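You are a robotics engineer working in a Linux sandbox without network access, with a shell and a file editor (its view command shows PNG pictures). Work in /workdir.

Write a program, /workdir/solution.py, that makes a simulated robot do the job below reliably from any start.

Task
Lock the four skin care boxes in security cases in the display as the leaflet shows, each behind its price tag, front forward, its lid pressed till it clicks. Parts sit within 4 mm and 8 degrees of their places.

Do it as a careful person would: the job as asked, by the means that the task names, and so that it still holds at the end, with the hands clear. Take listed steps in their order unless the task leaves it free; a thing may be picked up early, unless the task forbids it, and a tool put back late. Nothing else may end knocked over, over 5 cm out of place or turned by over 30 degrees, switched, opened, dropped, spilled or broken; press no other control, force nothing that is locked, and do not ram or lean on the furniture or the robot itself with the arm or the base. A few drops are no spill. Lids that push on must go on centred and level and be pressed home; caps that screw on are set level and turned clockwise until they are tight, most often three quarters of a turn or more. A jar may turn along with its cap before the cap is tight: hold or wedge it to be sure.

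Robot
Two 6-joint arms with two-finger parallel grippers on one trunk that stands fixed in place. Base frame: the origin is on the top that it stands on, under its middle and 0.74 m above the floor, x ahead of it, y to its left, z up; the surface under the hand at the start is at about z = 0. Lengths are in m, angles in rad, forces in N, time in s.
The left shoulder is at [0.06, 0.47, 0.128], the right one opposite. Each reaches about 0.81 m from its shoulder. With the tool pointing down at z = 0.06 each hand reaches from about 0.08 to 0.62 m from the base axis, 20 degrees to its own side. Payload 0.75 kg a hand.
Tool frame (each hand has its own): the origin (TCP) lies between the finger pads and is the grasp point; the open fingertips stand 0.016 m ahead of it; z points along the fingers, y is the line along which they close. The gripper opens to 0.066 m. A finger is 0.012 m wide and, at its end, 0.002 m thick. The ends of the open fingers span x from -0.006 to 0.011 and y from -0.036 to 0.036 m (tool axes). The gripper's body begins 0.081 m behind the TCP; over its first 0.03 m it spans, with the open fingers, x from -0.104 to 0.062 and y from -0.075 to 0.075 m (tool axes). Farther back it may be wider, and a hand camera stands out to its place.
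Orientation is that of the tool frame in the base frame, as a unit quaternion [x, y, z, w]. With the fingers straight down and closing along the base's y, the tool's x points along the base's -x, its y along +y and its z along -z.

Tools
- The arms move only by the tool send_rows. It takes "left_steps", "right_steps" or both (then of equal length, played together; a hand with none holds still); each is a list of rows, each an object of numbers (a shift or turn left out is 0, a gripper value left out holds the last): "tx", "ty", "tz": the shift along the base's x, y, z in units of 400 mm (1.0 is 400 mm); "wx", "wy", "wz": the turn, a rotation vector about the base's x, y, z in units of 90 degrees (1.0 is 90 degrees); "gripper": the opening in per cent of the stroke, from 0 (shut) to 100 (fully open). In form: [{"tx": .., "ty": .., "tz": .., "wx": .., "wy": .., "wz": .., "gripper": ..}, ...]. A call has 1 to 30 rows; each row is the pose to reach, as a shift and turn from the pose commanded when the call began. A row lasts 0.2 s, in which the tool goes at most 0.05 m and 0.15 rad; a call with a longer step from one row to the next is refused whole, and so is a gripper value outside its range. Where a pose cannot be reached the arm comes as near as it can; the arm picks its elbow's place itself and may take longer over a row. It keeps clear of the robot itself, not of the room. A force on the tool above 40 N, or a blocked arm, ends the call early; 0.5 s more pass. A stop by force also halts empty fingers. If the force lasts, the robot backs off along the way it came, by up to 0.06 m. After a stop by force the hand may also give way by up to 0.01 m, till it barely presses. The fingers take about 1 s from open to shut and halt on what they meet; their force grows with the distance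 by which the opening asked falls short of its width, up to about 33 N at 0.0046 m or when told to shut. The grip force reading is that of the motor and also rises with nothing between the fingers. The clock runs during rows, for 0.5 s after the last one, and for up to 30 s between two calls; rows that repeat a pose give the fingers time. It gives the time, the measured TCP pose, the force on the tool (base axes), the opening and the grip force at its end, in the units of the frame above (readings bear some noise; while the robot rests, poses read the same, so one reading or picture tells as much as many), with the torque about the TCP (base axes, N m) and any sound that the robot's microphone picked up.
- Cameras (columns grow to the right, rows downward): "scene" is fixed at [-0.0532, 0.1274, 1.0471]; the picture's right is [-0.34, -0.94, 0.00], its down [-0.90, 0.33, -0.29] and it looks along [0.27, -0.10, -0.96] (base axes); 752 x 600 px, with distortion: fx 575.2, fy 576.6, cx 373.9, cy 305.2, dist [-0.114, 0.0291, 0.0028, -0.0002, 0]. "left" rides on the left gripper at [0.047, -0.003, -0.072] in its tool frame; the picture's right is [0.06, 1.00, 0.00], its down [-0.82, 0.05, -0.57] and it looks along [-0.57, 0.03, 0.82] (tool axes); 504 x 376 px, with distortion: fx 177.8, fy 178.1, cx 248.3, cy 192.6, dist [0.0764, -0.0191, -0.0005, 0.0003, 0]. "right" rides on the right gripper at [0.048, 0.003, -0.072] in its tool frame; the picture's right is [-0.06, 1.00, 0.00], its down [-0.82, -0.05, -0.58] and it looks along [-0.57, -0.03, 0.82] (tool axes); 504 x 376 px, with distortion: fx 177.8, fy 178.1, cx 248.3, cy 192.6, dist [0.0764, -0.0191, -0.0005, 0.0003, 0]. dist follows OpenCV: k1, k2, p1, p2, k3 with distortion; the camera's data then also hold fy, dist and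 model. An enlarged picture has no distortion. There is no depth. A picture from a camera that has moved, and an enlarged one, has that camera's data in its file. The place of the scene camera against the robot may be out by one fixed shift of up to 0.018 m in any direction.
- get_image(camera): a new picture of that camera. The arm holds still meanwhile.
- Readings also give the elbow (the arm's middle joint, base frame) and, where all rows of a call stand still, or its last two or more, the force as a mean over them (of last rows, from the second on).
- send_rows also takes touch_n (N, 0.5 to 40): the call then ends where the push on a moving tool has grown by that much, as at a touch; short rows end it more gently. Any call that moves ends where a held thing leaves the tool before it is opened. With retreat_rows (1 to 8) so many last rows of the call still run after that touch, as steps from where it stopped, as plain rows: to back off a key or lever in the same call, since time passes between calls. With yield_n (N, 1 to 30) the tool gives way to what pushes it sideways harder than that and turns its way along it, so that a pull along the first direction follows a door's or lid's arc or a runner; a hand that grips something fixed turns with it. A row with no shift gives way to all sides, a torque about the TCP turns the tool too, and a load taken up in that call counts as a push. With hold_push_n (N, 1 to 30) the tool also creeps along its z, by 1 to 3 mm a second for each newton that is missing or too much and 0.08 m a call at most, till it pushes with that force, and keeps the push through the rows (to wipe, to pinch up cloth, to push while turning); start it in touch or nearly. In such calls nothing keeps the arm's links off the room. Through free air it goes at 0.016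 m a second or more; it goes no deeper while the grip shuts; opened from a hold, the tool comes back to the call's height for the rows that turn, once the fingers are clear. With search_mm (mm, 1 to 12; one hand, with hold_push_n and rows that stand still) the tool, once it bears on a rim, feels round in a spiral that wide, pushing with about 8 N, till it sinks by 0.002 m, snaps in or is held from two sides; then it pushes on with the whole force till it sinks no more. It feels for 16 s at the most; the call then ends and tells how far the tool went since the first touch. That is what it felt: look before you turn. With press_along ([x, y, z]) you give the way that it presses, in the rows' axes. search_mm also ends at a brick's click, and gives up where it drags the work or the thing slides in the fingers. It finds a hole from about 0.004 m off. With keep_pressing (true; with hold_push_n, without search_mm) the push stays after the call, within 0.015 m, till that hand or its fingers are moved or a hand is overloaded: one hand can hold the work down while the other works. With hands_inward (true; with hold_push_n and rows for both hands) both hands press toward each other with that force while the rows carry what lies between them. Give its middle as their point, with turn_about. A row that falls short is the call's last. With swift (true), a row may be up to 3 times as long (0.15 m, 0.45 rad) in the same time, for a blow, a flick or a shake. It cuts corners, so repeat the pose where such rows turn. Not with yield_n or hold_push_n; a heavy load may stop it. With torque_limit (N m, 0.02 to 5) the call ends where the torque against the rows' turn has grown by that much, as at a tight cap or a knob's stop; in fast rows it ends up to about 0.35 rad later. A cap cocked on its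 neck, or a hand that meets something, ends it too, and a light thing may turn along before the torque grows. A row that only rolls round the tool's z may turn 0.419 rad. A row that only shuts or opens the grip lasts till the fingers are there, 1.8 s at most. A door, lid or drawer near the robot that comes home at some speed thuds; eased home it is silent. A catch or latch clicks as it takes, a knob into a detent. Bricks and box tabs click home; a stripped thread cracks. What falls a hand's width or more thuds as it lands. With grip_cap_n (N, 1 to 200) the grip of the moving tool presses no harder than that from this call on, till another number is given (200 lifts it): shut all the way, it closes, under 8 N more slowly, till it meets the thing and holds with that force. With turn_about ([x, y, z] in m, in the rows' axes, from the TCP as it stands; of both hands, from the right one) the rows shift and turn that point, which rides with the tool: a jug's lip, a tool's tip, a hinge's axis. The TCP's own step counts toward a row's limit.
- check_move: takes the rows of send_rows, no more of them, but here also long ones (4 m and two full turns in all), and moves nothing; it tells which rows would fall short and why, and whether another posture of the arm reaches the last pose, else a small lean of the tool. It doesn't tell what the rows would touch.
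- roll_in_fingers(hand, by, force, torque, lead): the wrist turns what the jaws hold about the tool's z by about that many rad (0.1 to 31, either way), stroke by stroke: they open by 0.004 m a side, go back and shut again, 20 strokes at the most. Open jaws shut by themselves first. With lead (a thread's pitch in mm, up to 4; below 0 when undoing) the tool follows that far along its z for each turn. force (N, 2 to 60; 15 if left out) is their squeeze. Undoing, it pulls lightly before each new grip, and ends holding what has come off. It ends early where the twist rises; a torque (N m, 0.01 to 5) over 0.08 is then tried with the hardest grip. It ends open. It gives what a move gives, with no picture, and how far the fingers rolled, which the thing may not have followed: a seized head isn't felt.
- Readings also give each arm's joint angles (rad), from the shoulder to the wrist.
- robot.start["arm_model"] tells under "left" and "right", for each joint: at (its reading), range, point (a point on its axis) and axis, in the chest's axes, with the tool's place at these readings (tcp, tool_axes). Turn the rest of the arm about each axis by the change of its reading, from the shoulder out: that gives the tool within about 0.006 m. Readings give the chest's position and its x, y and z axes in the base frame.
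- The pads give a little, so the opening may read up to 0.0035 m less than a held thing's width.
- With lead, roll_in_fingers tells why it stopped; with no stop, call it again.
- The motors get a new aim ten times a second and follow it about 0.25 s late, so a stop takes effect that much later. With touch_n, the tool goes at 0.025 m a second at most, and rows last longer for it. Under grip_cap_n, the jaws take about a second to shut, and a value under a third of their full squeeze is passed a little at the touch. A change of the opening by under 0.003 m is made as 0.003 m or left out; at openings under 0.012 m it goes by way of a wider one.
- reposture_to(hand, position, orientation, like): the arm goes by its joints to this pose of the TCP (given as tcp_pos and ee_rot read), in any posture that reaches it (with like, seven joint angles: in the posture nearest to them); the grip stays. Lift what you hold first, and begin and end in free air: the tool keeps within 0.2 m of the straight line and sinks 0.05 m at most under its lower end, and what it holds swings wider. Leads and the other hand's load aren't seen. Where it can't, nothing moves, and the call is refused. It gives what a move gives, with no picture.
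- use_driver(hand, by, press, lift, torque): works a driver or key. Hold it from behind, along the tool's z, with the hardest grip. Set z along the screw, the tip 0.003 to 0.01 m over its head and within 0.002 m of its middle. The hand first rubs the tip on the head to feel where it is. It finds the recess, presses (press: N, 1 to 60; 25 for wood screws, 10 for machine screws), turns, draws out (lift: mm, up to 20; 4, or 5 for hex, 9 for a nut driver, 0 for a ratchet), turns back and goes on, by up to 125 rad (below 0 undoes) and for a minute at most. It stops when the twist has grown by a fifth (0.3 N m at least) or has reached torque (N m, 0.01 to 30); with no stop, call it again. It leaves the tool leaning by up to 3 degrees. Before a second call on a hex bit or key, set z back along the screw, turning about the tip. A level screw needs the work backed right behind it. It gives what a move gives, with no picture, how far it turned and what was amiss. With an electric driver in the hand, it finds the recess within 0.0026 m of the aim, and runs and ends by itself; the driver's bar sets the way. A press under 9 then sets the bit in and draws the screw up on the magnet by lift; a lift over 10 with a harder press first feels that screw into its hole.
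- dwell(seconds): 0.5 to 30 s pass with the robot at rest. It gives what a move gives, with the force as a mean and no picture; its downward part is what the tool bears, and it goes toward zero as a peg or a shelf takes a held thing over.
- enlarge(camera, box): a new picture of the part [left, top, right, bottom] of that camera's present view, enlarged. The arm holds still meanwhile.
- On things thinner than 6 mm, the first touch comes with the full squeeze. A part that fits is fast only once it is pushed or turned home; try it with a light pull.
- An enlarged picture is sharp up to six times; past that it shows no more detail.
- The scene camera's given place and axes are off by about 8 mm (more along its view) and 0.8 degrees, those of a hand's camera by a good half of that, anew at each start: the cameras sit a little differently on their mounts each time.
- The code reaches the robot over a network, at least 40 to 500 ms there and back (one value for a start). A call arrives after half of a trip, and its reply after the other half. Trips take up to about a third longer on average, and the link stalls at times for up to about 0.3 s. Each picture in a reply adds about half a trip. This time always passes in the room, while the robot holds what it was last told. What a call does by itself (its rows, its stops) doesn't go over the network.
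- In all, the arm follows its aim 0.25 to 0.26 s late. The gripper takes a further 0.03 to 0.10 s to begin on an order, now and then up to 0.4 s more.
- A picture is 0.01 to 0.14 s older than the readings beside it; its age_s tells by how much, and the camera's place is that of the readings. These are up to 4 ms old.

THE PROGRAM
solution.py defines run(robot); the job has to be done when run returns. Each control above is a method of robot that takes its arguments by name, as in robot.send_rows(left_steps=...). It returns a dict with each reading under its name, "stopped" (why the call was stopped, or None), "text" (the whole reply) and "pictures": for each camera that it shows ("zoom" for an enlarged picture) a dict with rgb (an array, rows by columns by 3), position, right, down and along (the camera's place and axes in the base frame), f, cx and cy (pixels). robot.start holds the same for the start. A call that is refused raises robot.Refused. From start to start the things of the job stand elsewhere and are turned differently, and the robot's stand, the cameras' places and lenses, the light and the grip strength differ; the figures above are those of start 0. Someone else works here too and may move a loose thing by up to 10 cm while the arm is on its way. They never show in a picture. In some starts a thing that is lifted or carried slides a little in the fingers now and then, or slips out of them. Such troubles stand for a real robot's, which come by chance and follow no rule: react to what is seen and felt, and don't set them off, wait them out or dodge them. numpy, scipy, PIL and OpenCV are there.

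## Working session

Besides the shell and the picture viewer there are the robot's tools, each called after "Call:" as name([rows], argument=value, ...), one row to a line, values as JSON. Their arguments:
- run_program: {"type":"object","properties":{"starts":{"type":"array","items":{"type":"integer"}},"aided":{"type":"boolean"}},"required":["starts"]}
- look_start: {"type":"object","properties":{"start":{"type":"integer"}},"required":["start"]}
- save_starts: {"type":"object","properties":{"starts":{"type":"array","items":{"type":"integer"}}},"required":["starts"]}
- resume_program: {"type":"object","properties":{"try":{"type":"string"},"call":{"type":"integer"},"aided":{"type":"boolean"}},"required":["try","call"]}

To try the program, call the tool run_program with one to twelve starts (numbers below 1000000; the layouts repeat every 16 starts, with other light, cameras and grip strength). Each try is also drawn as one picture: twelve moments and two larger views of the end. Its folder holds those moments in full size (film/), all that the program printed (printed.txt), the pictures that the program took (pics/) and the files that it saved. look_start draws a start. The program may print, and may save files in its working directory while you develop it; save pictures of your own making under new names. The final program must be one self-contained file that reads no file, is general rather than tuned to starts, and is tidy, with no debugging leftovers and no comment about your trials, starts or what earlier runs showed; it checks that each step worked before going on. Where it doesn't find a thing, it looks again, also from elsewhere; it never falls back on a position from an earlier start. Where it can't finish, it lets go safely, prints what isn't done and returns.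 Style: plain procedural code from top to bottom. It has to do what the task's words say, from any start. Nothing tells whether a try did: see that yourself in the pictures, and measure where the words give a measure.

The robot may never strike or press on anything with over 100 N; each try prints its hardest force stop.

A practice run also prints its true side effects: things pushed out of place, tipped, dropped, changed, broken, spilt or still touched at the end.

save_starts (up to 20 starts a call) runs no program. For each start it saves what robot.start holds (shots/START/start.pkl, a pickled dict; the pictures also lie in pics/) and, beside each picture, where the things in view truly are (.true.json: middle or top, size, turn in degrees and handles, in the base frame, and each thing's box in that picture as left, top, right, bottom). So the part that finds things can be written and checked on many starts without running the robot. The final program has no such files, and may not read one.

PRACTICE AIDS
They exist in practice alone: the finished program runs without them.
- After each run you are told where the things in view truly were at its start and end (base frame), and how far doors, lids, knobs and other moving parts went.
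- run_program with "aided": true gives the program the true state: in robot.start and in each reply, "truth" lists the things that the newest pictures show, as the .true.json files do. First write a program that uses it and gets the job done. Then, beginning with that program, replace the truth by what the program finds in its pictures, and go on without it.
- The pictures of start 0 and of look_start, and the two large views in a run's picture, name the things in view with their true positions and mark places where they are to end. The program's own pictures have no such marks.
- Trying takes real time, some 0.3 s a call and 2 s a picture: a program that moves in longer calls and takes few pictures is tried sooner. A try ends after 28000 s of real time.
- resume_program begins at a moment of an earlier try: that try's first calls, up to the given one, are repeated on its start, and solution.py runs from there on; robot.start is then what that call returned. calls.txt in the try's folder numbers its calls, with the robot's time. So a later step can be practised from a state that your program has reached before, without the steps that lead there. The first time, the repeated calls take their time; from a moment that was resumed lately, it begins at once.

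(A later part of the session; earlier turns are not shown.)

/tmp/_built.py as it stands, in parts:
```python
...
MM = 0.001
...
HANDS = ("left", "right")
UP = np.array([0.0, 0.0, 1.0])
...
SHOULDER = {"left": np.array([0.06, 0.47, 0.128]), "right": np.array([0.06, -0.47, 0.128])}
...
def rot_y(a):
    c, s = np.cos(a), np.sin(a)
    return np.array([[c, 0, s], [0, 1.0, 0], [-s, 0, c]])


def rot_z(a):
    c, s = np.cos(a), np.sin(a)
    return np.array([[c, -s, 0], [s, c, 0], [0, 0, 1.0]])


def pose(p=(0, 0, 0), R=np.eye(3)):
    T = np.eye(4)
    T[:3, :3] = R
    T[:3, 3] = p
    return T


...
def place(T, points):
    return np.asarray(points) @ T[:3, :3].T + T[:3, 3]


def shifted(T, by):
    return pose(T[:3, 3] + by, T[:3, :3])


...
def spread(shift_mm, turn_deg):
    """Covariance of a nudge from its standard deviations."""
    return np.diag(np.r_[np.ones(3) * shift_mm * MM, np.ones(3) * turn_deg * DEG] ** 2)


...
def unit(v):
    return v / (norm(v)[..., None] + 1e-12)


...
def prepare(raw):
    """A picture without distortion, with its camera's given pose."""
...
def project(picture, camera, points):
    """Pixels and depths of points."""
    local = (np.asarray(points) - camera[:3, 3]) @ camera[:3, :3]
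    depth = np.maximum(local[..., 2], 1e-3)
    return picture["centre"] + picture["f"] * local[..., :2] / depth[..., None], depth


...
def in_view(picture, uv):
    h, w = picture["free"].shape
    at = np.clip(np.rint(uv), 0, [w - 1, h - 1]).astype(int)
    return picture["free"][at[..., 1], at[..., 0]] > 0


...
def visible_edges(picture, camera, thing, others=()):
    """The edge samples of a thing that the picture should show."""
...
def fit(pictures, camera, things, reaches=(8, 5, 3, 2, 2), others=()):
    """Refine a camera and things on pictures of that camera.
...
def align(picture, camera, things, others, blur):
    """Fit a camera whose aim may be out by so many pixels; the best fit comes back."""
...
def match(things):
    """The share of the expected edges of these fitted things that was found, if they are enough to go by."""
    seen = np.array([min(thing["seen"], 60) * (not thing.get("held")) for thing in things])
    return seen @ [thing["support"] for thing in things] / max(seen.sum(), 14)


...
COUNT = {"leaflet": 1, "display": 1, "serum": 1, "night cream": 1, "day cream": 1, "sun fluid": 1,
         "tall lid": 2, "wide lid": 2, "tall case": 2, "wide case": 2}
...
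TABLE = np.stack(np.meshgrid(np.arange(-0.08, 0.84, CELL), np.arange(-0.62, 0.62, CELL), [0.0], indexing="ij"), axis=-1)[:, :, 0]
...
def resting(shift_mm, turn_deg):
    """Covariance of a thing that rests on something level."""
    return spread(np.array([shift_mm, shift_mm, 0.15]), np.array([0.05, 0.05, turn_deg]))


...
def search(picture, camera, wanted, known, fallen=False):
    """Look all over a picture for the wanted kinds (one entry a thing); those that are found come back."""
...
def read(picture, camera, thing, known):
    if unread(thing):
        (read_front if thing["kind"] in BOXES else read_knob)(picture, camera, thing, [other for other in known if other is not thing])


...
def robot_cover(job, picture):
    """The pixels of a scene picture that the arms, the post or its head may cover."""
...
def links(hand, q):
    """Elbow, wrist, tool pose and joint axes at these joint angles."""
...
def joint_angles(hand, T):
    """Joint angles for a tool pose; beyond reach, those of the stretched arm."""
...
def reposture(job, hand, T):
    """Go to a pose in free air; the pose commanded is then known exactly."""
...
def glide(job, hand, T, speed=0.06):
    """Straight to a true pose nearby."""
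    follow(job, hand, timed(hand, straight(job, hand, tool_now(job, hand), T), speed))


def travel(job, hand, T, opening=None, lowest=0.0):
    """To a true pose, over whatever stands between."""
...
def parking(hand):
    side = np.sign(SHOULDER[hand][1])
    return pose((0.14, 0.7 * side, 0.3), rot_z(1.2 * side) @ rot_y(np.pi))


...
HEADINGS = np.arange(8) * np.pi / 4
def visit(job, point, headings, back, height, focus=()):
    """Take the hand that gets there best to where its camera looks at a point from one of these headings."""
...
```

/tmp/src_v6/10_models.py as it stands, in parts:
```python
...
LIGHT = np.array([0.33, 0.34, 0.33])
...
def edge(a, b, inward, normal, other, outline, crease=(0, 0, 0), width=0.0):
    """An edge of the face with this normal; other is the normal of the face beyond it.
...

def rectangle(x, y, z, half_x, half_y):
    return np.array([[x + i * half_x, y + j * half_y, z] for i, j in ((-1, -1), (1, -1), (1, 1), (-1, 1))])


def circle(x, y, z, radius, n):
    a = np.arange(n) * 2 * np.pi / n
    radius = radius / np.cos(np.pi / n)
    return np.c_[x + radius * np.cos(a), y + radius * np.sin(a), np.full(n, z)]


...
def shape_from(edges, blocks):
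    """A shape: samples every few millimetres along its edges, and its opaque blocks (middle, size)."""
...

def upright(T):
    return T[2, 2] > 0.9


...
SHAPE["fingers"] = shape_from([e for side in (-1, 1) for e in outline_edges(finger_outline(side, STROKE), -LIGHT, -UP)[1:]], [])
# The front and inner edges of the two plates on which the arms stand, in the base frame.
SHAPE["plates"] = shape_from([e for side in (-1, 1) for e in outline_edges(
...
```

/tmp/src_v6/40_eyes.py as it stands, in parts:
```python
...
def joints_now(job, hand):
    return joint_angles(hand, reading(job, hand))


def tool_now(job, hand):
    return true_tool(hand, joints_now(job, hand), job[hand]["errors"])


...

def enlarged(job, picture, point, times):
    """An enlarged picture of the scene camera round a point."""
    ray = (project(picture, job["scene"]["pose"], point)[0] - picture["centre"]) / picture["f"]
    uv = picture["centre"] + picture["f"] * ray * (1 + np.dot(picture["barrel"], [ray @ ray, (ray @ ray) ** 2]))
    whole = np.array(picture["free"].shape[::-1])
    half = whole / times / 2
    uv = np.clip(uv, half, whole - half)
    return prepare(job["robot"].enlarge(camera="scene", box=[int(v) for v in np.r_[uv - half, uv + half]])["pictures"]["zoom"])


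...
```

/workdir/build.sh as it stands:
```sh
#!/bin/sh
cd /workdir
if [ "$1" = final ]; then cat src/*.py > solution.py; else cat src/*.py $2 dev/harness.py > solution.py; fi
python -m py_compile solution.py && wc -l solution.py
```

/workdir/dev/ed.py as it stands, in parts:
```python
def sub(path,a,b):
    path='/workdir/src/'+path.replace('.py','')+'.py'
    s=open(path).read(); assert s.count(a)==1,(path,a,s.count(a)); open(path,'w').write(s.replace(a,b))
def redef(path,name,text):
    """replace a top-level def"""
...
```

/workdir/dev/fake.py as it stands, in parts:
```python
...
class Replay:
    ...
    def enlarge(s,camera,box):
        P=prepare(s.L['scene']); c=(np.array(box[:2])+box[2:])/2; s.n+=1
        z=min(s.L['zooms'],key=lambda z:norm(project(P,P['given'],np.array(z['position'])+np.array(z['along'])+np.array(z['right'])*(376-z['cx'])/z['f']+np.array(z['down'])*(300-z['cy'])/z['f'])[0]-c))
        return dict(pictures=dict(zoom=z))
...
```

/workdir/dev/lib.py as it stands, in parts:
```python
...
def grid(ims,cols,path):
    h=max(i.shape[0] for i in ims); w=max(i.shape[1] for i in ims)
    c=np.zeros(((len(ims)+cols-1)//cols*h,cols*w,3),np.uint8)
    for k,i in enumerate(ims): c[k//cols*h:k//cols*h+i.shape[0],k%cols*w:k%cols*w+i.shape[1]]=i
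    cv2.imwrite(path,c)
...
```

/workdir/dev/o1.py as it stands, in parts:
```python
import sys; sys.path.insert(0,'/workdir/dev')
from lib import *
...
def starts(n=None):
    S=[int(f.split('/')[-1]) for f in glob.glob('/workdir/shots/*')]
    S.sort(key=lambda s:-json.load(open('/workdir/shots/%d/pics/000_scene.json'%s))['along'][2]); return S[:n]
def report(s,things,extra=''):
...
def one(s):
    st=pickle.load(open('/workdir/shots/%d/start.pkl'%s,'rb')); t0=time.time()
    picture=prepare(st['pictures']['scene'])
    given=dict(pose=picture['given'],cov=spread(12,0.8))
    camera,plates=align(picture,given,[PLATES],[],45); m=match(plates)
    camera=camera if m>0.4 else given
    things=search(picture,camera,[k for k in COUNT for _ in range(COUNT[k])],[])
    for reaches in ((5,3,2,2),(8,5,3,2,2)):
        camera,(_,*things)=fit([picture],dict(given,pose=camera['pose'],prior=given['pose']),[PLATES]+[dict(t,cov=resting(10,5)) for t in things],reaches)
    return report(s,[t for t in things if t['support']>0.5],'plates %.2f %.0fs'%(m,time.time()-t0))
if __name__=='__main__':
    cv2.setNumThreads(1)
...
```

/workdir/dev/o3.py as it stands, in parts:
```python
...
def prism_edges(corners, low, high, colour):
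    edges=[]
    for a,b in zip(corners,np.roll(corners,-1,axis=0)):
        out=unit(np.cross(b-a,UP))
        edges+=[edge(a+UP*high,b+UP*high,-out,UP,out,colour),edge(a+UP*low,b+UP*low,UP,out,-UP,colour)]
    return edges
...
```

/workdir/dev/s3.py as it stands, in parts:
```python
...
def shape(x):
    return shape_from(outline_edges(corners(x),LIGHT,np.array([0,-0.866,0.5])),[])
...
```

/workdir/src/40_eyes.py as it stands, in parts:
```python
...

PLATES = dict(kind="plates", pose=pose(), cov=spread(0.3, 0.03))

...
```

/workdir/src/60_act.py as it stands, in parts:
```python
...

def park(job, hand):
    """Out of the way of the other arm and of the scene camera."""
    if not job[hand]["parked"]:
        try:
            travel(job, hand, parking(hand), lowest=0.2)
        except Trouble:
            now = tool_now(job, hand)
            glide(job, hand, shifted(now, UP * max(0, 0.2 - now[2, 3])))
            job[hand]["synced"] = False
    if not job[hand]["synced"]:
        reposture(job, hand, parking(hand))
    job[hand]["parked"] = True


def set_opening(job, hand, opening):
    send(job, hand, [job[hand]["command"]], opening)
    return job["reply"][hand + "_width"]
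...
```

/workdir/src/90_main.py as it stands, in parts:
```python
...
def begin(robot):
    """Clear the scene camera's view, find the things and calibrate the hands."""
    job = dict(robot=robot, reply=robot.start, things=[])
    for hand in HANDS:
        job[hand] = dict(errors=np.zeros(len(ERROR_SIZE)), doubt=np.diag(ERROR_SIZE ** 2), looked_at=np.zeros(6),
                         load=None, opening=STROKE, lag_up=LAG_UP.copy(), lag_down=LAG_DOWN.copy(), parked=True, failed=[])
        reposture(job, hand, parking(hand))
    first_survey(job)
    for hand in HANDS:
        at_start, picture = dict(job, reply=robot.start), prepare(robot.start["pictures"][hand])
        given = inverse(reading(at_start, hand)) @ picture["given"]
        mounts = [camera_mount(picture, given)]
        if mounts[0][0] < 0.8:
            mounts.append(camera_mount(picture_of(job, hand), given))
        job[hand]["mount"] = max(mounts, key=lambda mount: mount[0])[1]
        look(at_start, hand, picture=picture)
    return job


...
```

View /workdir/view/a.png

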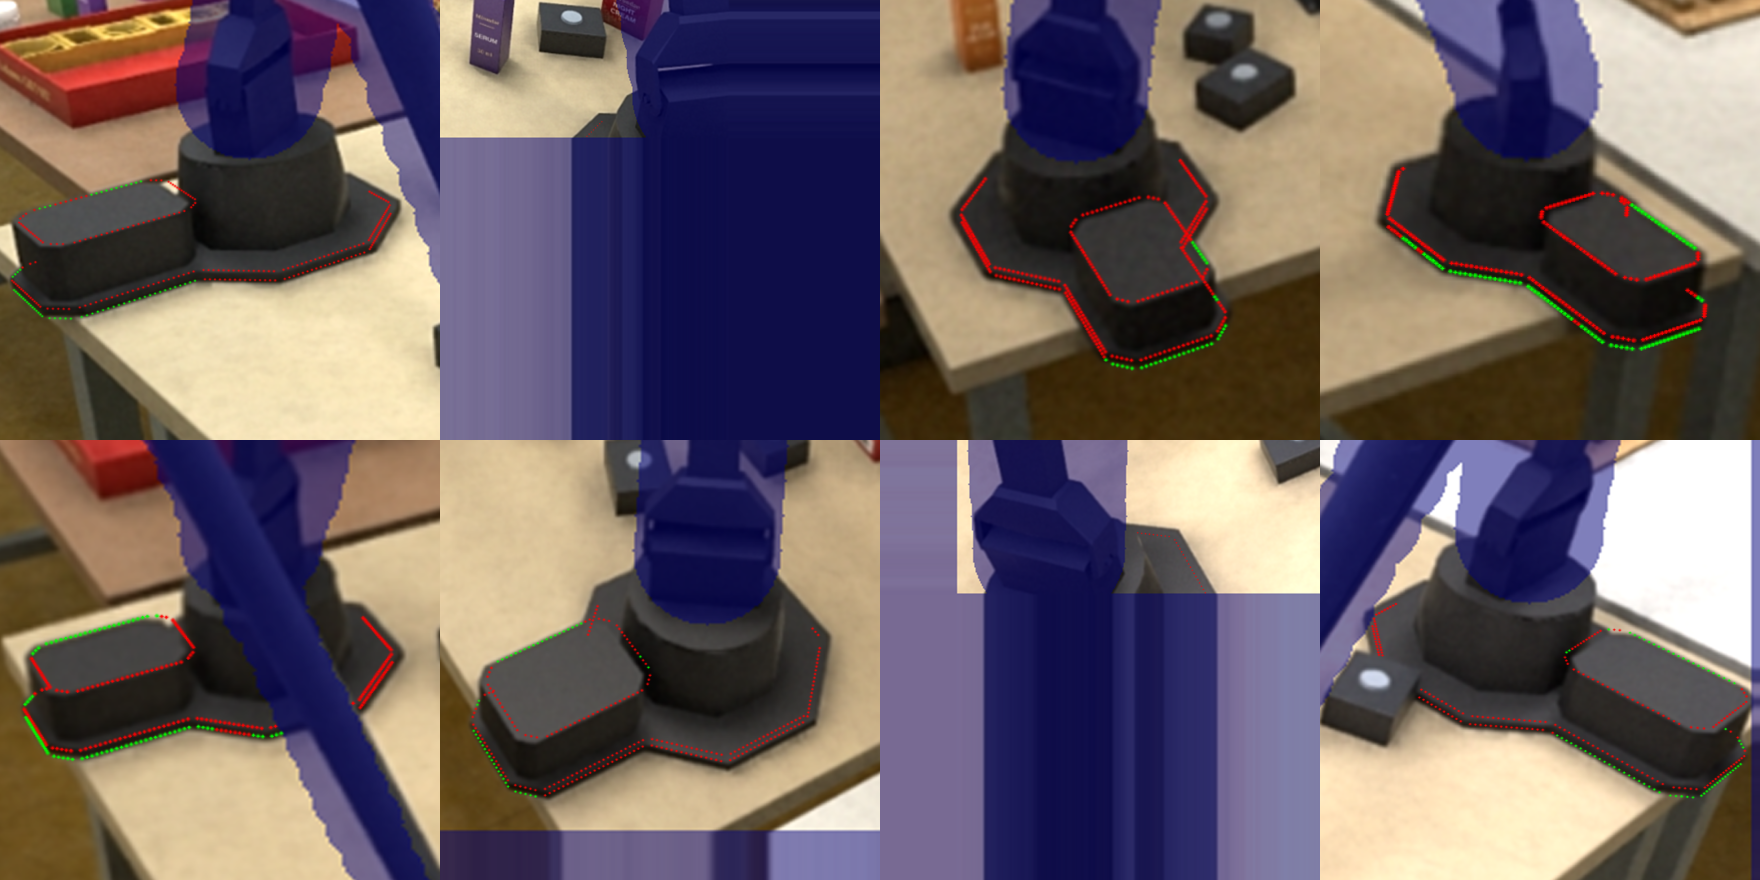

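```bash
cd /workdir; python dev/o3.py "a=102.3,b=42.4,n=91,w=54.5,r1=180,r2=197,w2=37,t=9,b1=176,b2=189.5,bw=41,bw2=29,R=49.3"; python dev/o3.py "a=102.3,b=42.4,n=89,w=56,r1=178,r2=197,w2=37,t=9.5,b1=176,b2=189.5,bw=44,bw2=31,h=53,R=49.3"
```

```text
box0 273 trust 0.39 inward mm [-1.7  3.4  4.4]
box1 1744 trust 0.78 inward mm [-0.2  0.   0.3]
box2 247 trust 0.55 inward mm [-1.1 -0.6 -0.3]
box3 157 trust 0.38 inward mm [-0.7  0.   0.7]
box7 1025 trust 0.05 inward mm [-4.   5.   6.4]
plate0b 1188 trust 1.00 inward mm [-0.   0.2  0.5]
plate0t 794 trust 0.97 inward mm [-0.1  0.1  0.2]
plate11t 1161 trust 0.98 inward mm [-0.1  0.1  0.3]
plate1b 1659 trust 0.98 inward mm [0.2 0.6 1. ]
plate1t 570 trust 0.97 inward mm [-0.1  0.   0.2]
plate2b 1346 trust 0.99 inward mm [0.4 0.8 1.3]
plate2t 678 trust 0.87 inward mm [-0.1  0.3  0.5]
plate3b 1485 trust 0.98 inward mm [-0.1  0.2  0.8]
plate3t 604 trust 0.47 inward mm [-5.  -1.2 -0.6]
plate4b 338 trust 0.97 inward mm [2.9 3.3 3.6]
plate4t 307 trust 0.47 inward mm [1.9 3.  3.7]
plate5b 957 trust 0.97 inward mm [-0.4 -0.   0.4]
plate5t 196 trust 0.89 inward mm [-1.3 -0.4  0. ]
post 1649 trust 1.00 inward mm [-0.3  0.   0.3]
box0 280 trust 0.38 inward mm [-0.5  3.3  4.5]
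box1 1745 trust 0.79 inward mm [0.  0.9 1.9]
box2 247 trust 0.57 inward mm [-0.4  0.   0.4]
box3 169 trust 0.37 inward mm [-1.2 -0.4  0.5]
box7 1106 trust 0.05 inward mm [-3.7  4.   6. ]
plate0b 1188 trust 1.00 inward mm [-0.   0.2  0.4]
plate0t 793 trust 0.97 inward mm [-0.   0.2  0.4]
plate11t 1160 trust 0.99 inward mm [0.  0.2 0.4]
plate1b 1658 trust 0.98 inward mm [0.2 0.5 1. ]
plate1t 572 trust 0.97 inward mm [-0.   0.1  0.3]
plate2b 1264 trust 0.99 inward mm [0.2 0.5 1.1]
plate2t 645 trust 0.88 inward mm [-0.1  0.2  0.4]
plate3b 1492 trust 0.98 inward mm [1.1 1.4 1.8]
plate3t 613 trust 0.54 inward mm [-4.2 -0.9  0.6]
plate4b 406 trust 0.97 inward mm [2.6 3.  3.5]
plate4t 366 trust 0.46 inward mm [2.1 3.  3.9]
plate5b 958 trust 0.97 inward mm [-0.4 -0.   0.3]
plate5t 195 trust 0.88 inward mm [-1.1 -0.3  0.1]
post 1649 trust 1.00 inward mm [-0.3  0.   0.3]
```

```bash
cd /workdir; cat dev/ed.py; cat > /tmp/e.py <<'E'
import sys; sys.path.insert(0,'/workdir/dev')
from ed import *
s=open('/workdir/src/10_models.py').read()
i=s.index('# The front and inner edges of the two plates')
s=s[:i]+'SHAPE["stand"] = stand_shape()\n'
open('/workdir/src/10_models.py','w').write(s)
sub('10_models','def upright(T):','''def stand_shape():
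    """What stands fixed on the table, in the base frame: the arms' plates with what they bear, and the foot of the post."""
    half = np.array([(102.3, 42.4, 0), (42.4, 102.3, 0), (-42.4, 102.3, 0), (-90, 54.5, 0), (-177, 54.5, 0), (-197, 34.5, 0)]) * MM
    edges, blocks = prism_edges(circle(0, 0, 0, 49.3 * MM, 16), 0, np.array([-0.8, -0.3, 0.3]))[1::2], []
    for foot in [SHOULDER[hand] * [1, 1, 0] for hand in HANDS]:
        edges += prism_edges(np.r_[half, half[::-1] * [1, -1, 1]] + foot, 9 * MM, -LIGHT)
        blocks += [(foot + (0, 0, 0.04), np.array([0.125, 0.125, 0.08])), (foot + (-0.129, 0, 0.028), np.array([0.122, 0.082, 0.056]))]
    return shape_from(edges, blocks)


def upright(T):''')
sub('10_models','def rectangle(','''def prism_edges(corners, height, colour):
    """The upper and the lower edge of each side of a prism; its corners run anticlockwise."""
    edges = []
    for a, b in zip(corners, np.roll(corners, -1, axis=0)):
        out = unit(np.cross(b - a, UP))
        edges += [edge(a + UP * height, b + UP * height, -out, UP, out, colour), edge(a, b, UP, out, -UP, colour)]
    return edges


def rectangle(''')
sub('40_eyes','PLATES = dict(kind="plates"','STAND = dict(kind="stand"')
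E
python /tmp/e.py; sed -i 's/PLATES/STAND/g' src/*.py dev/o1.py
cat > dev/o4.py <<'E'
import sys; sys.path.insert(0,'/workdir/dev')
from o1 import *
def one(s):
    st=pickle.load(open('/workdir/shots/%d/start.pkl'%s,'rb')); t0=time.time()
    picture=prepare(st['pictures']['scene'])
    given=dict(pose=picture['given'],cov=spread(12,0.8))
    camera,plates=align(picture,given,[STAND],[],45); m=match(plates)
    picture['free']&=1-robot_cover(dict(reply=st,scene=camera),picture)
    things=search(picture,camera,[k for k in COUNT for _ in range(COUNT[k])],[])
    for reaches in ((5,3,2,2),(8,5,3,2,2)):
        camera,(_,*things)=fit([picture],dict(given,pose=camera['pose'],prior=given['pose']),[STAND]+[dict(t,cov=resting(10,5)) for t in things],reaches)
    things=[t for t in things if t['support']>0.5]
    pickle.dump((picture,camera,things),open('/tmp/o4_%d.pkl'%s,'wb'))
    return report(s,things,'plates %.2f %.0fs'%(m,time.time()-t0))
if __name__=='__main__':
    cv2.setNumThreads(1)
    with mp.Pool(2) as p:
        for r in p.imap(one,starts(int(sys.argv[1]))): print(r,flush=True)
E
OMP_NUM_THREADS=1 python dev/o4.py 40
```

```text
def sub(path,a,b):
    path='/workdir/src/'+path.replace('.py','')+'.py'
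    s=open(path).read(); assert s.count(a)==1,(path,a,s.count(a)); open(path,'w').write(s.replace(a,b))
def redef(path,name,text):
    """replace a top-level def"""
    import re
    path='/workdir/src/'+path.replace('.py','')+'.py'; s=open(path).read()
    m=re.search(r'^def %s\(.*?(?=^\S|\Z)'%name,s,re.S|re.M) if False else None
    a=s.index('def %s('%name); assert a==0 or s[a-1]=='\n'
    m=re.search(r'\n\n\n(?=\S)|\Z',s[a:]); b=a+m.start()
    open(path,'w').write(s[:a]+text.strip('\n')+('\n' if b==len(s) else '')+s[b:] if text else s[:a]+s[b:].lstrip('\n'))
223 el19 n9 mean[-0.  0.] max11 DNone L1 miss ['sf', 'tl', 'wl'] false [] plates 0.60 3s
299 el24 n9 mean[3. 2.] max13 D[216.  11.] L0 miss ['tl', 'wl', 'tl'] false [] plates 0.99 3s
330 el24 n8 mean[-0. -0.] max2 D[215.  10.] L0 miss ['tc', 'wc', 'nc', 'wl'] false [] plates 0.98 3s
356 el29 n10 mean[ 1. -0.] max8 D[259.  11.] L1 miss ['tc', 'wc'] false [] plates 0.97 2s
279 el34 n9 mean[2. 1.] max7 DNone L0 miss ['wc', 'nc', 'tl'] false ['tl(876,300)'] plates 0.86 2s
218 el34 n10 mean[2. 1.] max9 D[210.  10.] L0 miss ['tc', 'tl'] false [] plates 0.99 2s
282 el34 n9 mean[ 0. -0.] max4 D[216.  10.] L1 miss ['wc', 'tc', 'tl'] false [] plates 0.95 2s
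209 el35 n10 mean[2. 0.] max5 D[216.  10.] L1 miss ['tc', 's'] false [] plates 0.90 2s
298 el35 n10 mean[1. 1.] max3 D[216.  11.] L0 miss ['nc', 'wl'] false [] plates 0.97 3s
250 el36 n10 mean[2. 0.] max4 D[217.  10.] L0 miss ['nc', 'tl'] false [] plates 0.88 2s
202 el36 n9 mean[1. 1.] max4 D[217.  11.] L0 miss ['wc', 'tc', 'tl'] false ['tc(315,-75)'] plates 0.85 3s
207 el36 n9 mean[ 3. -0.] max7 D[268.  60.] L0 miss ['wc', 'nc', 'tl'] false ['tl(595,156)', 'wc(577,417)'] plates 0.88 2s
240 el37 n9 mean[2. 1.] max5 D[217.  10.] L1 miss ['tc', 'sf', 'wl'] false [] plates 0.85 2s
346 el37 n9 mean[ 1. -0.] max9 D[217.  11.] L0 miss ['wc', 'tc', 'tl'] false ['tc(327,-94)'] plates 0.84 3s
288 el37 n9 mean[2. 2.] max5 D[217.  11.] L1 miss ['tc', 'sf', 'wl'] false [] plates 0.84 2s
235 el37 n8 mean[-0. -2.] max4 D[213.   9.] L1 miss ['nc', 'tc', 'tl', 'wl'] false [] plates 0.92 2s
315 el38 n8 mean[ 1. -1.] max4 D[214.  10.] L1 miss ['wc', 'tc', 'tl', 'wl'] false [] plates 0.92 2s
244 el39 n11 mean[ 1. -1.] max5 D[266.   9.] L1 miss ['tc'] false [] plates 0.89 2s
211 el40 n10 mean[2. 1.] max10 DNone L1 miss ['wc', 'tl'] false [] plates 0.95 2s
264 el41 n8 mean[1. 1.] max4 DNone L1 miss ['wc', 'dc', 'sf', 'wl'] false [] plates 0.93 2s
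260 el41 n10 mean[ 2. -1.] max7 D[266.  10.] L1 miss ['wl', 'tl'] false [] plates 0.96 2s
274 el42 n10 mean[2. 1.] max8 D[266.  11.] L0 miss ['tc', 'wl'] false [] plates 0.87 2s
215 el42 n10 mean[ 2. -0.] max5 D[267.  60.] L1 miss ['tl'] false [] plates 0.95 2s
285 el44 n8 mean[ 0. -0.] max4 D[266. -40.] L1 miss ['wc', 'nc', 'wc', 'wl'] false [] plates 0.90 2s
359 el45 n7 mean[1. 0.] max2 DNone L1 miss ['tc', 'wc', 'tc', 'tl', 'tl'] false [] plates 0.94 3s
1 el45 n10 mean[ 1. -0.] max3 D[216.  10.] L1 miss ['tc', 'wl'] false [] plates 0.88 2s
347 el45 n10 mean[ 1. -1.] max3 D[216.   9.] L1 miss ['tc', 'wl'] false ['tc(453,97)'] plates 0.80 2s
278 el46 n8 mean[ 1. -1.] max3 DNone L1 miss ['wc', 'wc', 'dc', 'wl'] false [] plates 0.82 2s
336 el47 n10 mean[2. 1.] max8 D[215.  11.] L0 miss ['wc', 'tc'] false [] plates 0.91 2s
227 el47 n9 mean[3. 1.] max8 D[268.  61.] L0 miss ['wc', 'tc', 'wl'] false [] plates 0.82 3s
331 el47 n9 mean[-1. -1.] max11 D[214.  10.] L1 miss ['wc', 'tc', 'wl'] false [] plates 0.90 2s
221 el47 n10 mean[0. 0.] max3 D[266. -40.] L1 miss ['wc', 'sf'] false [] plates 0.90 2s
311 el48 n11 mean[2. 0.] max4 D[267.  60.] L1 miss ['tl'] false [] plates 0.88 3s
259 el50 n8 mean[1. 0.] max4 D[266.  60.] L0 miss ['wc', 'dc', 'tc', 'wl'] false [] plates 0.80 2s
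327 el50 n8 mean[ 1. -0.] max2 DNone L1 miss ['wc', 'tc', 'tl', 'tl'] false [] plates 0.92 2s
313 el51 n10 mean[ 1. -1.] max4 D[266. -41.] L1 miss ['tc', 'sf'] false [] plates 0.82 2s
263 el52 n8 mean[1. 0.] max3 D[264.  62.] L1 miss ['wc', 'tc', 'tl', 'tl'] false [] plates 0.90 2s
224 el52 n10 mean[0. 0.] max5 D[215.  10.] L1 miss ['wc', 'tc'] false [] plates 0.88 2s
325 el53 n9 mean[1. 2.] max6 D[266.  61.] L0 miss ['wc', 'tc', 'tl'] false [] plates 0.81 3s
266 el55 n9 mean[-0.  0.] max2 D[215.  10.] L0 miss ['wc', 'tl', 'wl'] false [] plates 0.93 2s
```

```bash
cd /workdir; cat > dev/o5.py <<'E'
import sys; sys.path.insert(0,'/workdir/dev')
from o1 import *
ims=[]
for s in map(int,sys.argv[1:]):
    P,cam,things=pickle.load(open('/tmp/o4_%d.pkl'%s,'rb'))
    im=np.clip(P['rgb']*1.5,0,255).astype(np.uint8)[:,:,::-1].copy()
    uv=project(P,cam['pose'],np.array([(x,y,z) for x in(0,0.6) for y in(-0.52,0.52) for z in(0,0.1)]))[0]; lo=np.clip(uv.min(0),0,[752,600]); hi=np.clip(uv.max(0),0,[752,600]); k=min(620/(hi-lo)[0],470/(hi-lo)[1])
    M=np.array([[k,0,-k*lo[0]],[0,k,-k*lo[1]]]); im=cv2.warpAffine(im,M,(620,470),flags=cv2.INTER_CUBIC)
    fr=cv2.warpAffine(P['free'],M,(620,470)); cv2.drawContours(im,cv2.findContours(fr,cv2.RETR_LIST,cv2.CHAIN_APPROX_NONE)[0],-1,(255,0,255),1)
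    for t in things:
        for u in visible_edges(P,cam['pose'],t,things)['uv']: cv2.circle(im,tuple(np.rint((u*k+M[:,2])*16).astype(int)),12,(0,255,0),-1,cv2.LINE_AA,4)
    cv2.putText(im,str(s),(4,16),0,0.6,(0,255,255),2); ims.append(im)
grid(ims,3,'view/a.png')
E
python dev/o5.py 279 207 202 211 264 359
```

```text
(no output)
```

View /workdir/view/a.png

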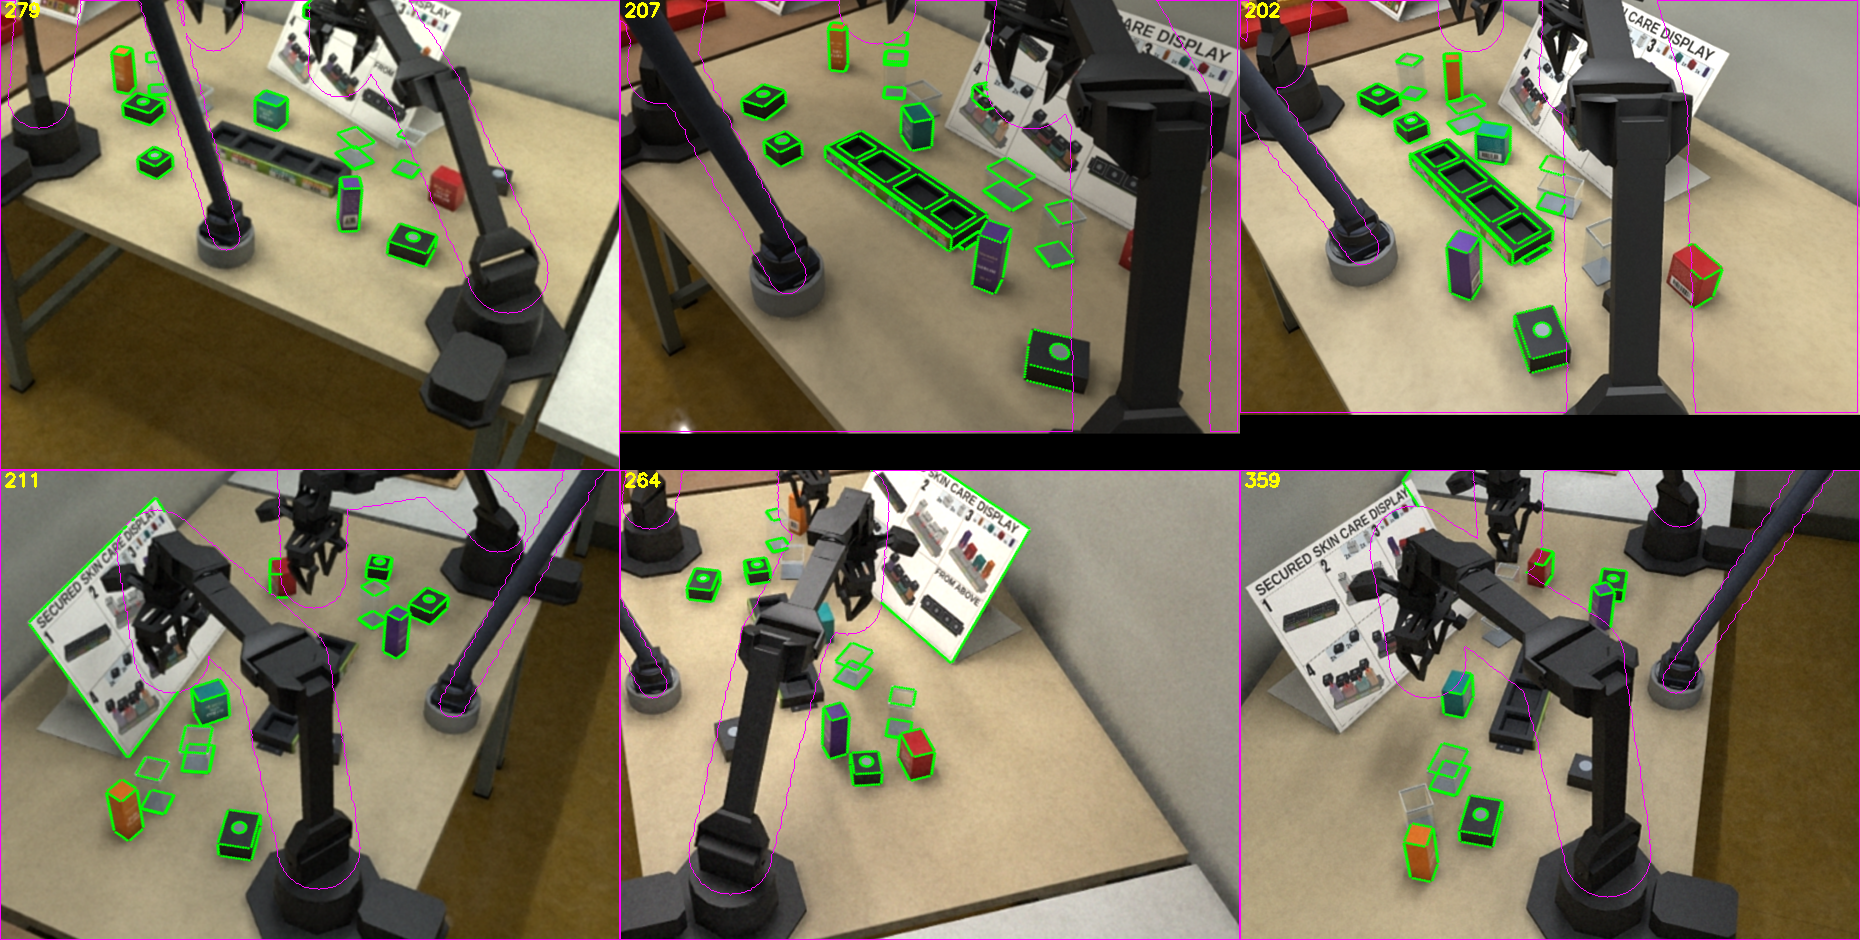

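```bash
cd /workdir; cat > /tmp/e.py <<'E'
import sys; sys.path.insert(0,'/workdir/dev')
from ed import *
redef('27_fallen','robot_cover','''
def covered_by(picture, camera, chain):
    """The pixels that a chain of balls covers; each row of it is a middle and a radius."""
    covered, balls = np.zeros_like(picture["free"]), np.linspace(chain[:-1], chain[1:], 16).reshape(-1, 4)
    for uv, depth, radius in zip(*project(picture, camera, balls[:, :3]), balls[:, 3]):
        if depth > 0.05:
            cv2.circle(covered, np.rint(uv).astype(int).tolist(), int(radius * picture["f"] / depth), 1, -1)
    return covered


def arm_chain(hand, q):
    elbow, wrist, T, _ = links(hand, q)
    upper = (rot_z(q[0]) @ rot_y(q[1]))[:, 2]
    middles = [SHOULDER[hand] + length * upper for length in (0, 0.09, 0.25)] + [elbow, wrist, place(T, (-0.02, 0, -0.1)), T[:3, 3]]
    return np.c_[middles, (0.055, 0.035, 0.04, 0.07, 0.06, 0.1, 0.06)]


def robot_cover(job, picture):
    """The pixels of a scene picture that the arms, the post or its head may cover."""
    chains = [np.array([(0, 0, 0.03, 0.04), (-0.02, 0, 0.11, 0.026), (-0.15, 0, 0.55, 0.026), (-0.13, 0, 0.62, 0.03), (-0.12, 0, 0.68, 0.07)])]
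    chains += [arm_chain(hand, joints_now(job, hand)) for hand in HANDS]
    return np.max([covered_by(picture, job["scene"]["pose"], chain) for chain in chains], axis=0)
''')
redef('60_act','parking','''
def berths(hand):
    """The poses in which a hand can wait: close beside its foot, or swung back and stretched."""
    turns = [(rot_z(swing * np.sign(SHOULDER[hand][1])), reach) for swing, reach in ((1.23, 0.245), (1.7, 0.4), (2.2, 0.42), (2.7, 0.42))]
    return [pose(SHOULDER[hand] * [1, 1, 0] + R @ (reach, 0, 0.3), R @ rot_y(np.pi)) for R, reach in turns]


def best_berth(hand, picture):
    """The berth in which an arm hides least of the table from the scene camera; of like ones, the first."""
    spots = project(picture, picture["given"], TABLE[30:145:3, 28:-28:3] + UP * 0.02)[0]
    covers = [covered_by(picture, picture["given"], arm_chain(hand, joint_angles(hand, T))) for T in berths(hand)]
    hides = [in_view(dict(free=cover & picture["free"]), spots).mean() + 0.006 * i for i, cover in enumerate(covers)]
    return berths(hand)[np.argmin(hides)]
''')
redef('60_act','park','''
def park(job, hand):
    """Out of the way of the other arm and of the scene camera."""
    arm = job[hand]
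    if not arm["parked"]:
        try:
            travel(job, hand, arm["berth"], lowest=0.2)
        except Trouble:
            now = tool_now(job, hand)
            glide(job, hand, shifted(now, UP * max(0, 0.2 - now[2, 3])))
            reposture(job, hand, berths(hand)[0])
            arm["synced"] = False
    if not arm["synced"]:
        reposture(job, hand, arm["berth"])
    arm["parked"] = True
''')
sub('90_main','''failed=[])
        reposture(job, hand, parking(hand))
''','''failed=[],
                         berth=best_berth(hand, prepare(robot.start["pictures"]["scene"])))
        reposture(job, hand, berths(hand)[0])
        reposture(job, hand, job[hand]["berth"])
''')
redef('40_eyes','enlarged','''
def enlarged(job, picture, point):
    """An enlarged picture of the scene camera that shows some 0.3 m round a point."""
    at, depth = project(picture, job["scene"]["pose"], point)
    ray = (at - picture["centre"]) / picture["f"]
    uv = picture["centre"] + picture["f"] * ray * (1 + np.dot(picture["barrel"], [ray @ ray, (ray @ ray) ** 2]))
    whole = np.array(picture["free"].shape[::-1])
    half = whole / np.clip(2500 * depth / picture["f"], 1.5, 6) / 2
    uv = np.clip(uv, half, whole - half)
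    return prepare(job["robot"].enlarge(camera="scene", box=[int(v) for v in np.r_[uv - half, uv + half]])["pictures"]["zoom"])
''')
E
python /tmp/e.py; sed -i 's/, 4\.5)/)/' src/27_fallen.py src/40_eyes.py src/70_find.py; grep -n "enlarged(" src/*.py; grep -n "parking" src/*.py dev/*.py | head
cat > dev/o6.py <<'E'
import sys; sys.path.insert(0,'/workdir/dev')
from o1 import *
from collections import Counter
C=Counter(); odd=set(starts(30))
for s in starts():
    st=pickle.load(open('/workdir/shots/%d/start.pkl'%s,'rb')); P=prepare(st['pictures']['scene']); out=[]
    for h in HANDS:
        spots = project(P, P["given"], TABLE[30:145:3, 28:-28:3] + UP * 0.02)[0]
        hides=[in_view(dict(free=covered_by(P,P['given'],arm_chain(h,joint_angles(h,T)))&P['free']),spots).mean() for T in berths(h)]
        b=[np.allclose(T,best_berth(h,P)) for T in berths(h)].index(True); out.append((b,(np.array(hides)*100).round(1))); C[b]+=1
    if s in odd: print(s,P['given'][:3,3],*out)
print(C,[joint_angles('left',T) for T in berths('left')])
E
python dev/o6.py
```

```text
src/27_fallen.py:132:        zoom = enlarged(job, picture, thing["pose"][:3, 3])
src/27_fallen.py:137:    zooms = [enlarged(job, picture, spot) for _, spot in patches]
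src/40_eyes.py:195:def enlarged(job, picture, point):
src/40_eyes.py:221:            pictures += [enlarged(job, picture, point) for point in points]
src/70_find.py:78:        zoom = enlarged(job, picture, thing["pose"][:3, 3])
dev/p2.py:8:    for h in HANDS: job[h].update(parked=True,command=parking(h)); job['reply'][h+'_tcp_pos']=parking(h)[:3,3]; job['reply'][h+'_ee_rot']=Rotation.from_matrix(parking(h)[:3,:3]).as_quat()
dev/p4.py:17:    for h in HANDS: job[h].update(parked=True,command=parking(h)); job['reply'][h+'_tcp_pos']=parking(h)[:3,3]; job['reply'][h+'_ee_rot']=Rotation.from_matrix(parking(h)[:3,:3]).as_quat()
dev/p5.py:16:    for h in HANDS: job[h].update(parked=True); at(job,h,parking(h))
dev/p5.py:25:            if route(job,o,tool_now(job,o),parking(o),hand_blocks(0.066),obstacles(job),0.2) is None: tag+='!park'
dev/p5.py:26:            at(job,o,parking(o)); job[o]['parked']=True
dev/x_body.py:6:        reposture(job, hand, parking(hand))
dev/x_body.py:31:        reposture(job, hand, parking(hand))
223 [ 0.055 -0.875  0.361] (0, array([0., 0., 0., 0.])) (3, array([77.6, 22.7, 17.3, 14.3]))
299 [-0.423 -0.6    0.511] (0, array([0., 0., 0., 0.])) (1, array([9.7, 4.2, 4.2, 5.3]))
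330 [-0.391 -0.564  0.472] (0, array([0., 0., 0., 0.])) (1, array([10. ,  5.1,  5. ,  5.8]))
356 [-1.421  0.949  1.218] (1, array([ 9.4,  7.9,  8.8, 15.4])) (0, array([0., 0., 0., 0.]))
279 [-0.958 -0.647  1.038] (0, array([0., 0., 0., 0.])) (1, array([ 9.8,  8.2,  8.4, 10.7]))
218 [-1.163 -1.122  1.359] (0, array([0., 0., 0., 0.])) (0, array([12.3, 12. , 15.4, 20.1]))
282 [-0.465 -1.169  1.073] (0, array([0., 0., 0., 0.])) (2, array([38.2, 27.7, 19.1, 18.6]))
209 [-0.397  0.474  0.673] (2, array([11.8,  5.3,  4.5,  6.1])) (0, array([0., 0., 0., 0.]))
298 [-0.372 -0.467  0.644] (0, array([0., 0., 0., 0.])) (1, array([11.3,  3.4,  3.1,  3.7]))
250 [-0.315 -0.516  0.655] (0, array([0., 0., 0., 0.])) (2, array([14.9,  6.5,  5.5,  8.5]))
202 [-0.198 -0.606  0.653] (0, array([0., 0., 0., 0.])) (2, array([30.9, 12.4, 10.2, 15.7]))
207 [-0.32  -0.547  0.67 ] (0, array([0., 0., 0., 0.])) (1, array([14.6,  3.7,  3.4,  7.5]))
240 [-0.342  0.522  0.669] (2, array([13.9,  5.4,  4.4,  7.6])) (0, array([0., 0., 0., 0.]))
346 [-0.208 -0.597  0.657] (0, array([0., 0., 0., 0.])) (2, array([28.7, 11.3,  9.3, 14.8]))
288 [-0.327  0.516  0.692] (2, array([15.2,  5.3,  4.3,  6.9])) (0, array([0., 0., 0., 0.]))
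235 [-0.896 -1.355  1.485] (0, array([0., 0., 0., 0.])) (2, array([25.2, 19.6, 15.5, 16. ]))
315 [-0.839 -1.384  1.502] (0, array([0., 0., 0., 0.])) (2, array([28.1, 20.7, 14.8, 15. ]))
244 [-0.331  0.501  0.716] (2, array([17.1,  6.4,  5. ,  6.9])) (0, array([0., 0., 0., 0.]))
211 [-0.286  1.237  1.215] (2, array([43.9, 18.1, 10. ,  9.9])) (0, array([0., 0., 0., 0.]))
264 [-0.04  -1.199  1.19 ] (0, array([0., 0., 0., 0.])) (2, array([36.8, 11.5,  4.9,  4.3]))
260 [-0.6    0.522  0.985] (2, array([13.9,  6.3,  5.1,  6.3])) (0, array([0., 0., 0., 0.]))
274 [-0.49  -0.655  1.006] (0, array([0., 0., 0., 0.])) (2, array([20.8, 10.3,  8.1, 10.3]))
215 [-0.349 -0.283  0.749] (0, array([0., 0., 0., 0.])) (1, array([6.8, 1.5, 1.4, 1.4]))
285 [-0.5    0.935  1.268] (2, array([27.1, 12.6,  9. ,  9.1])) (0, array([0., 0., 0., 0.]))
359 [0.052 1.022 0.986] (2, array([34. ,  8.3,  3.3,  2.8])) (0, array([0., 0., 0., 0.]))
1 [-0.297  0.43   0.809] (1, array([15.1,  1.6,  1.2,  1.5])) (0, array([0., 0., 0., 0.]))
347 [-0.232  0.544  0.787] (2, array([26. ,  5.8,  3.8,  4.8])) (0, array([0., 0., 0., 0.]))
278 [-0.076 -0.854  1.023] (0, array([0., 0., 0., 0.])) (2, array([32.3,  8.9,  3.8,  3.9]))
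336 [-0.424 -1.012  1.352] (0, array([0., 0., 0., 0.])) (3, array([28.7, 12. ,  8.3,  7.5]))
227 [-0.083 -0.525  0.803] (0, array([0., 0., 0., 0.])) (1, array([18.8,  0. ,  0. ,  0. ]))
Counter({0: 271, 1: 51, 2: 27, 3: 3}) [array([ 1.23 , -0.351,  1.689,  0.   ,  1.804,  0.   ]), array([ 1.7  ,  0.181,  1.094,  0.   ,  1.866, -0.   ]), array([ 2.2  ,  0.265,  0.974,  0.   ,  1.903, -0.   ]), array([2.7  , 0.265, 0.974, 0.   , 1.903, 0.   ])]
```

```bash
cd /workdir; cat > dev/x_probe.py <<'E'


def work(job):
    for point in [np.array([x, y * side, 0]) for side in (1, -1) for x, y in ((0.14, 0.15), (0.32, 0.1), (0.42, 0.28), (0.26, 0.34), (0.25, 0.5))]:
        try: visit(job, point, HEADINGS, 0.02, 0.19)
        except Trouble: pass
    job["things"] = []
    globals()["lacking"] = lambda *a: []
E
./build.sh dev dev/x_probe.py
```

```text
2208 solution.py
```

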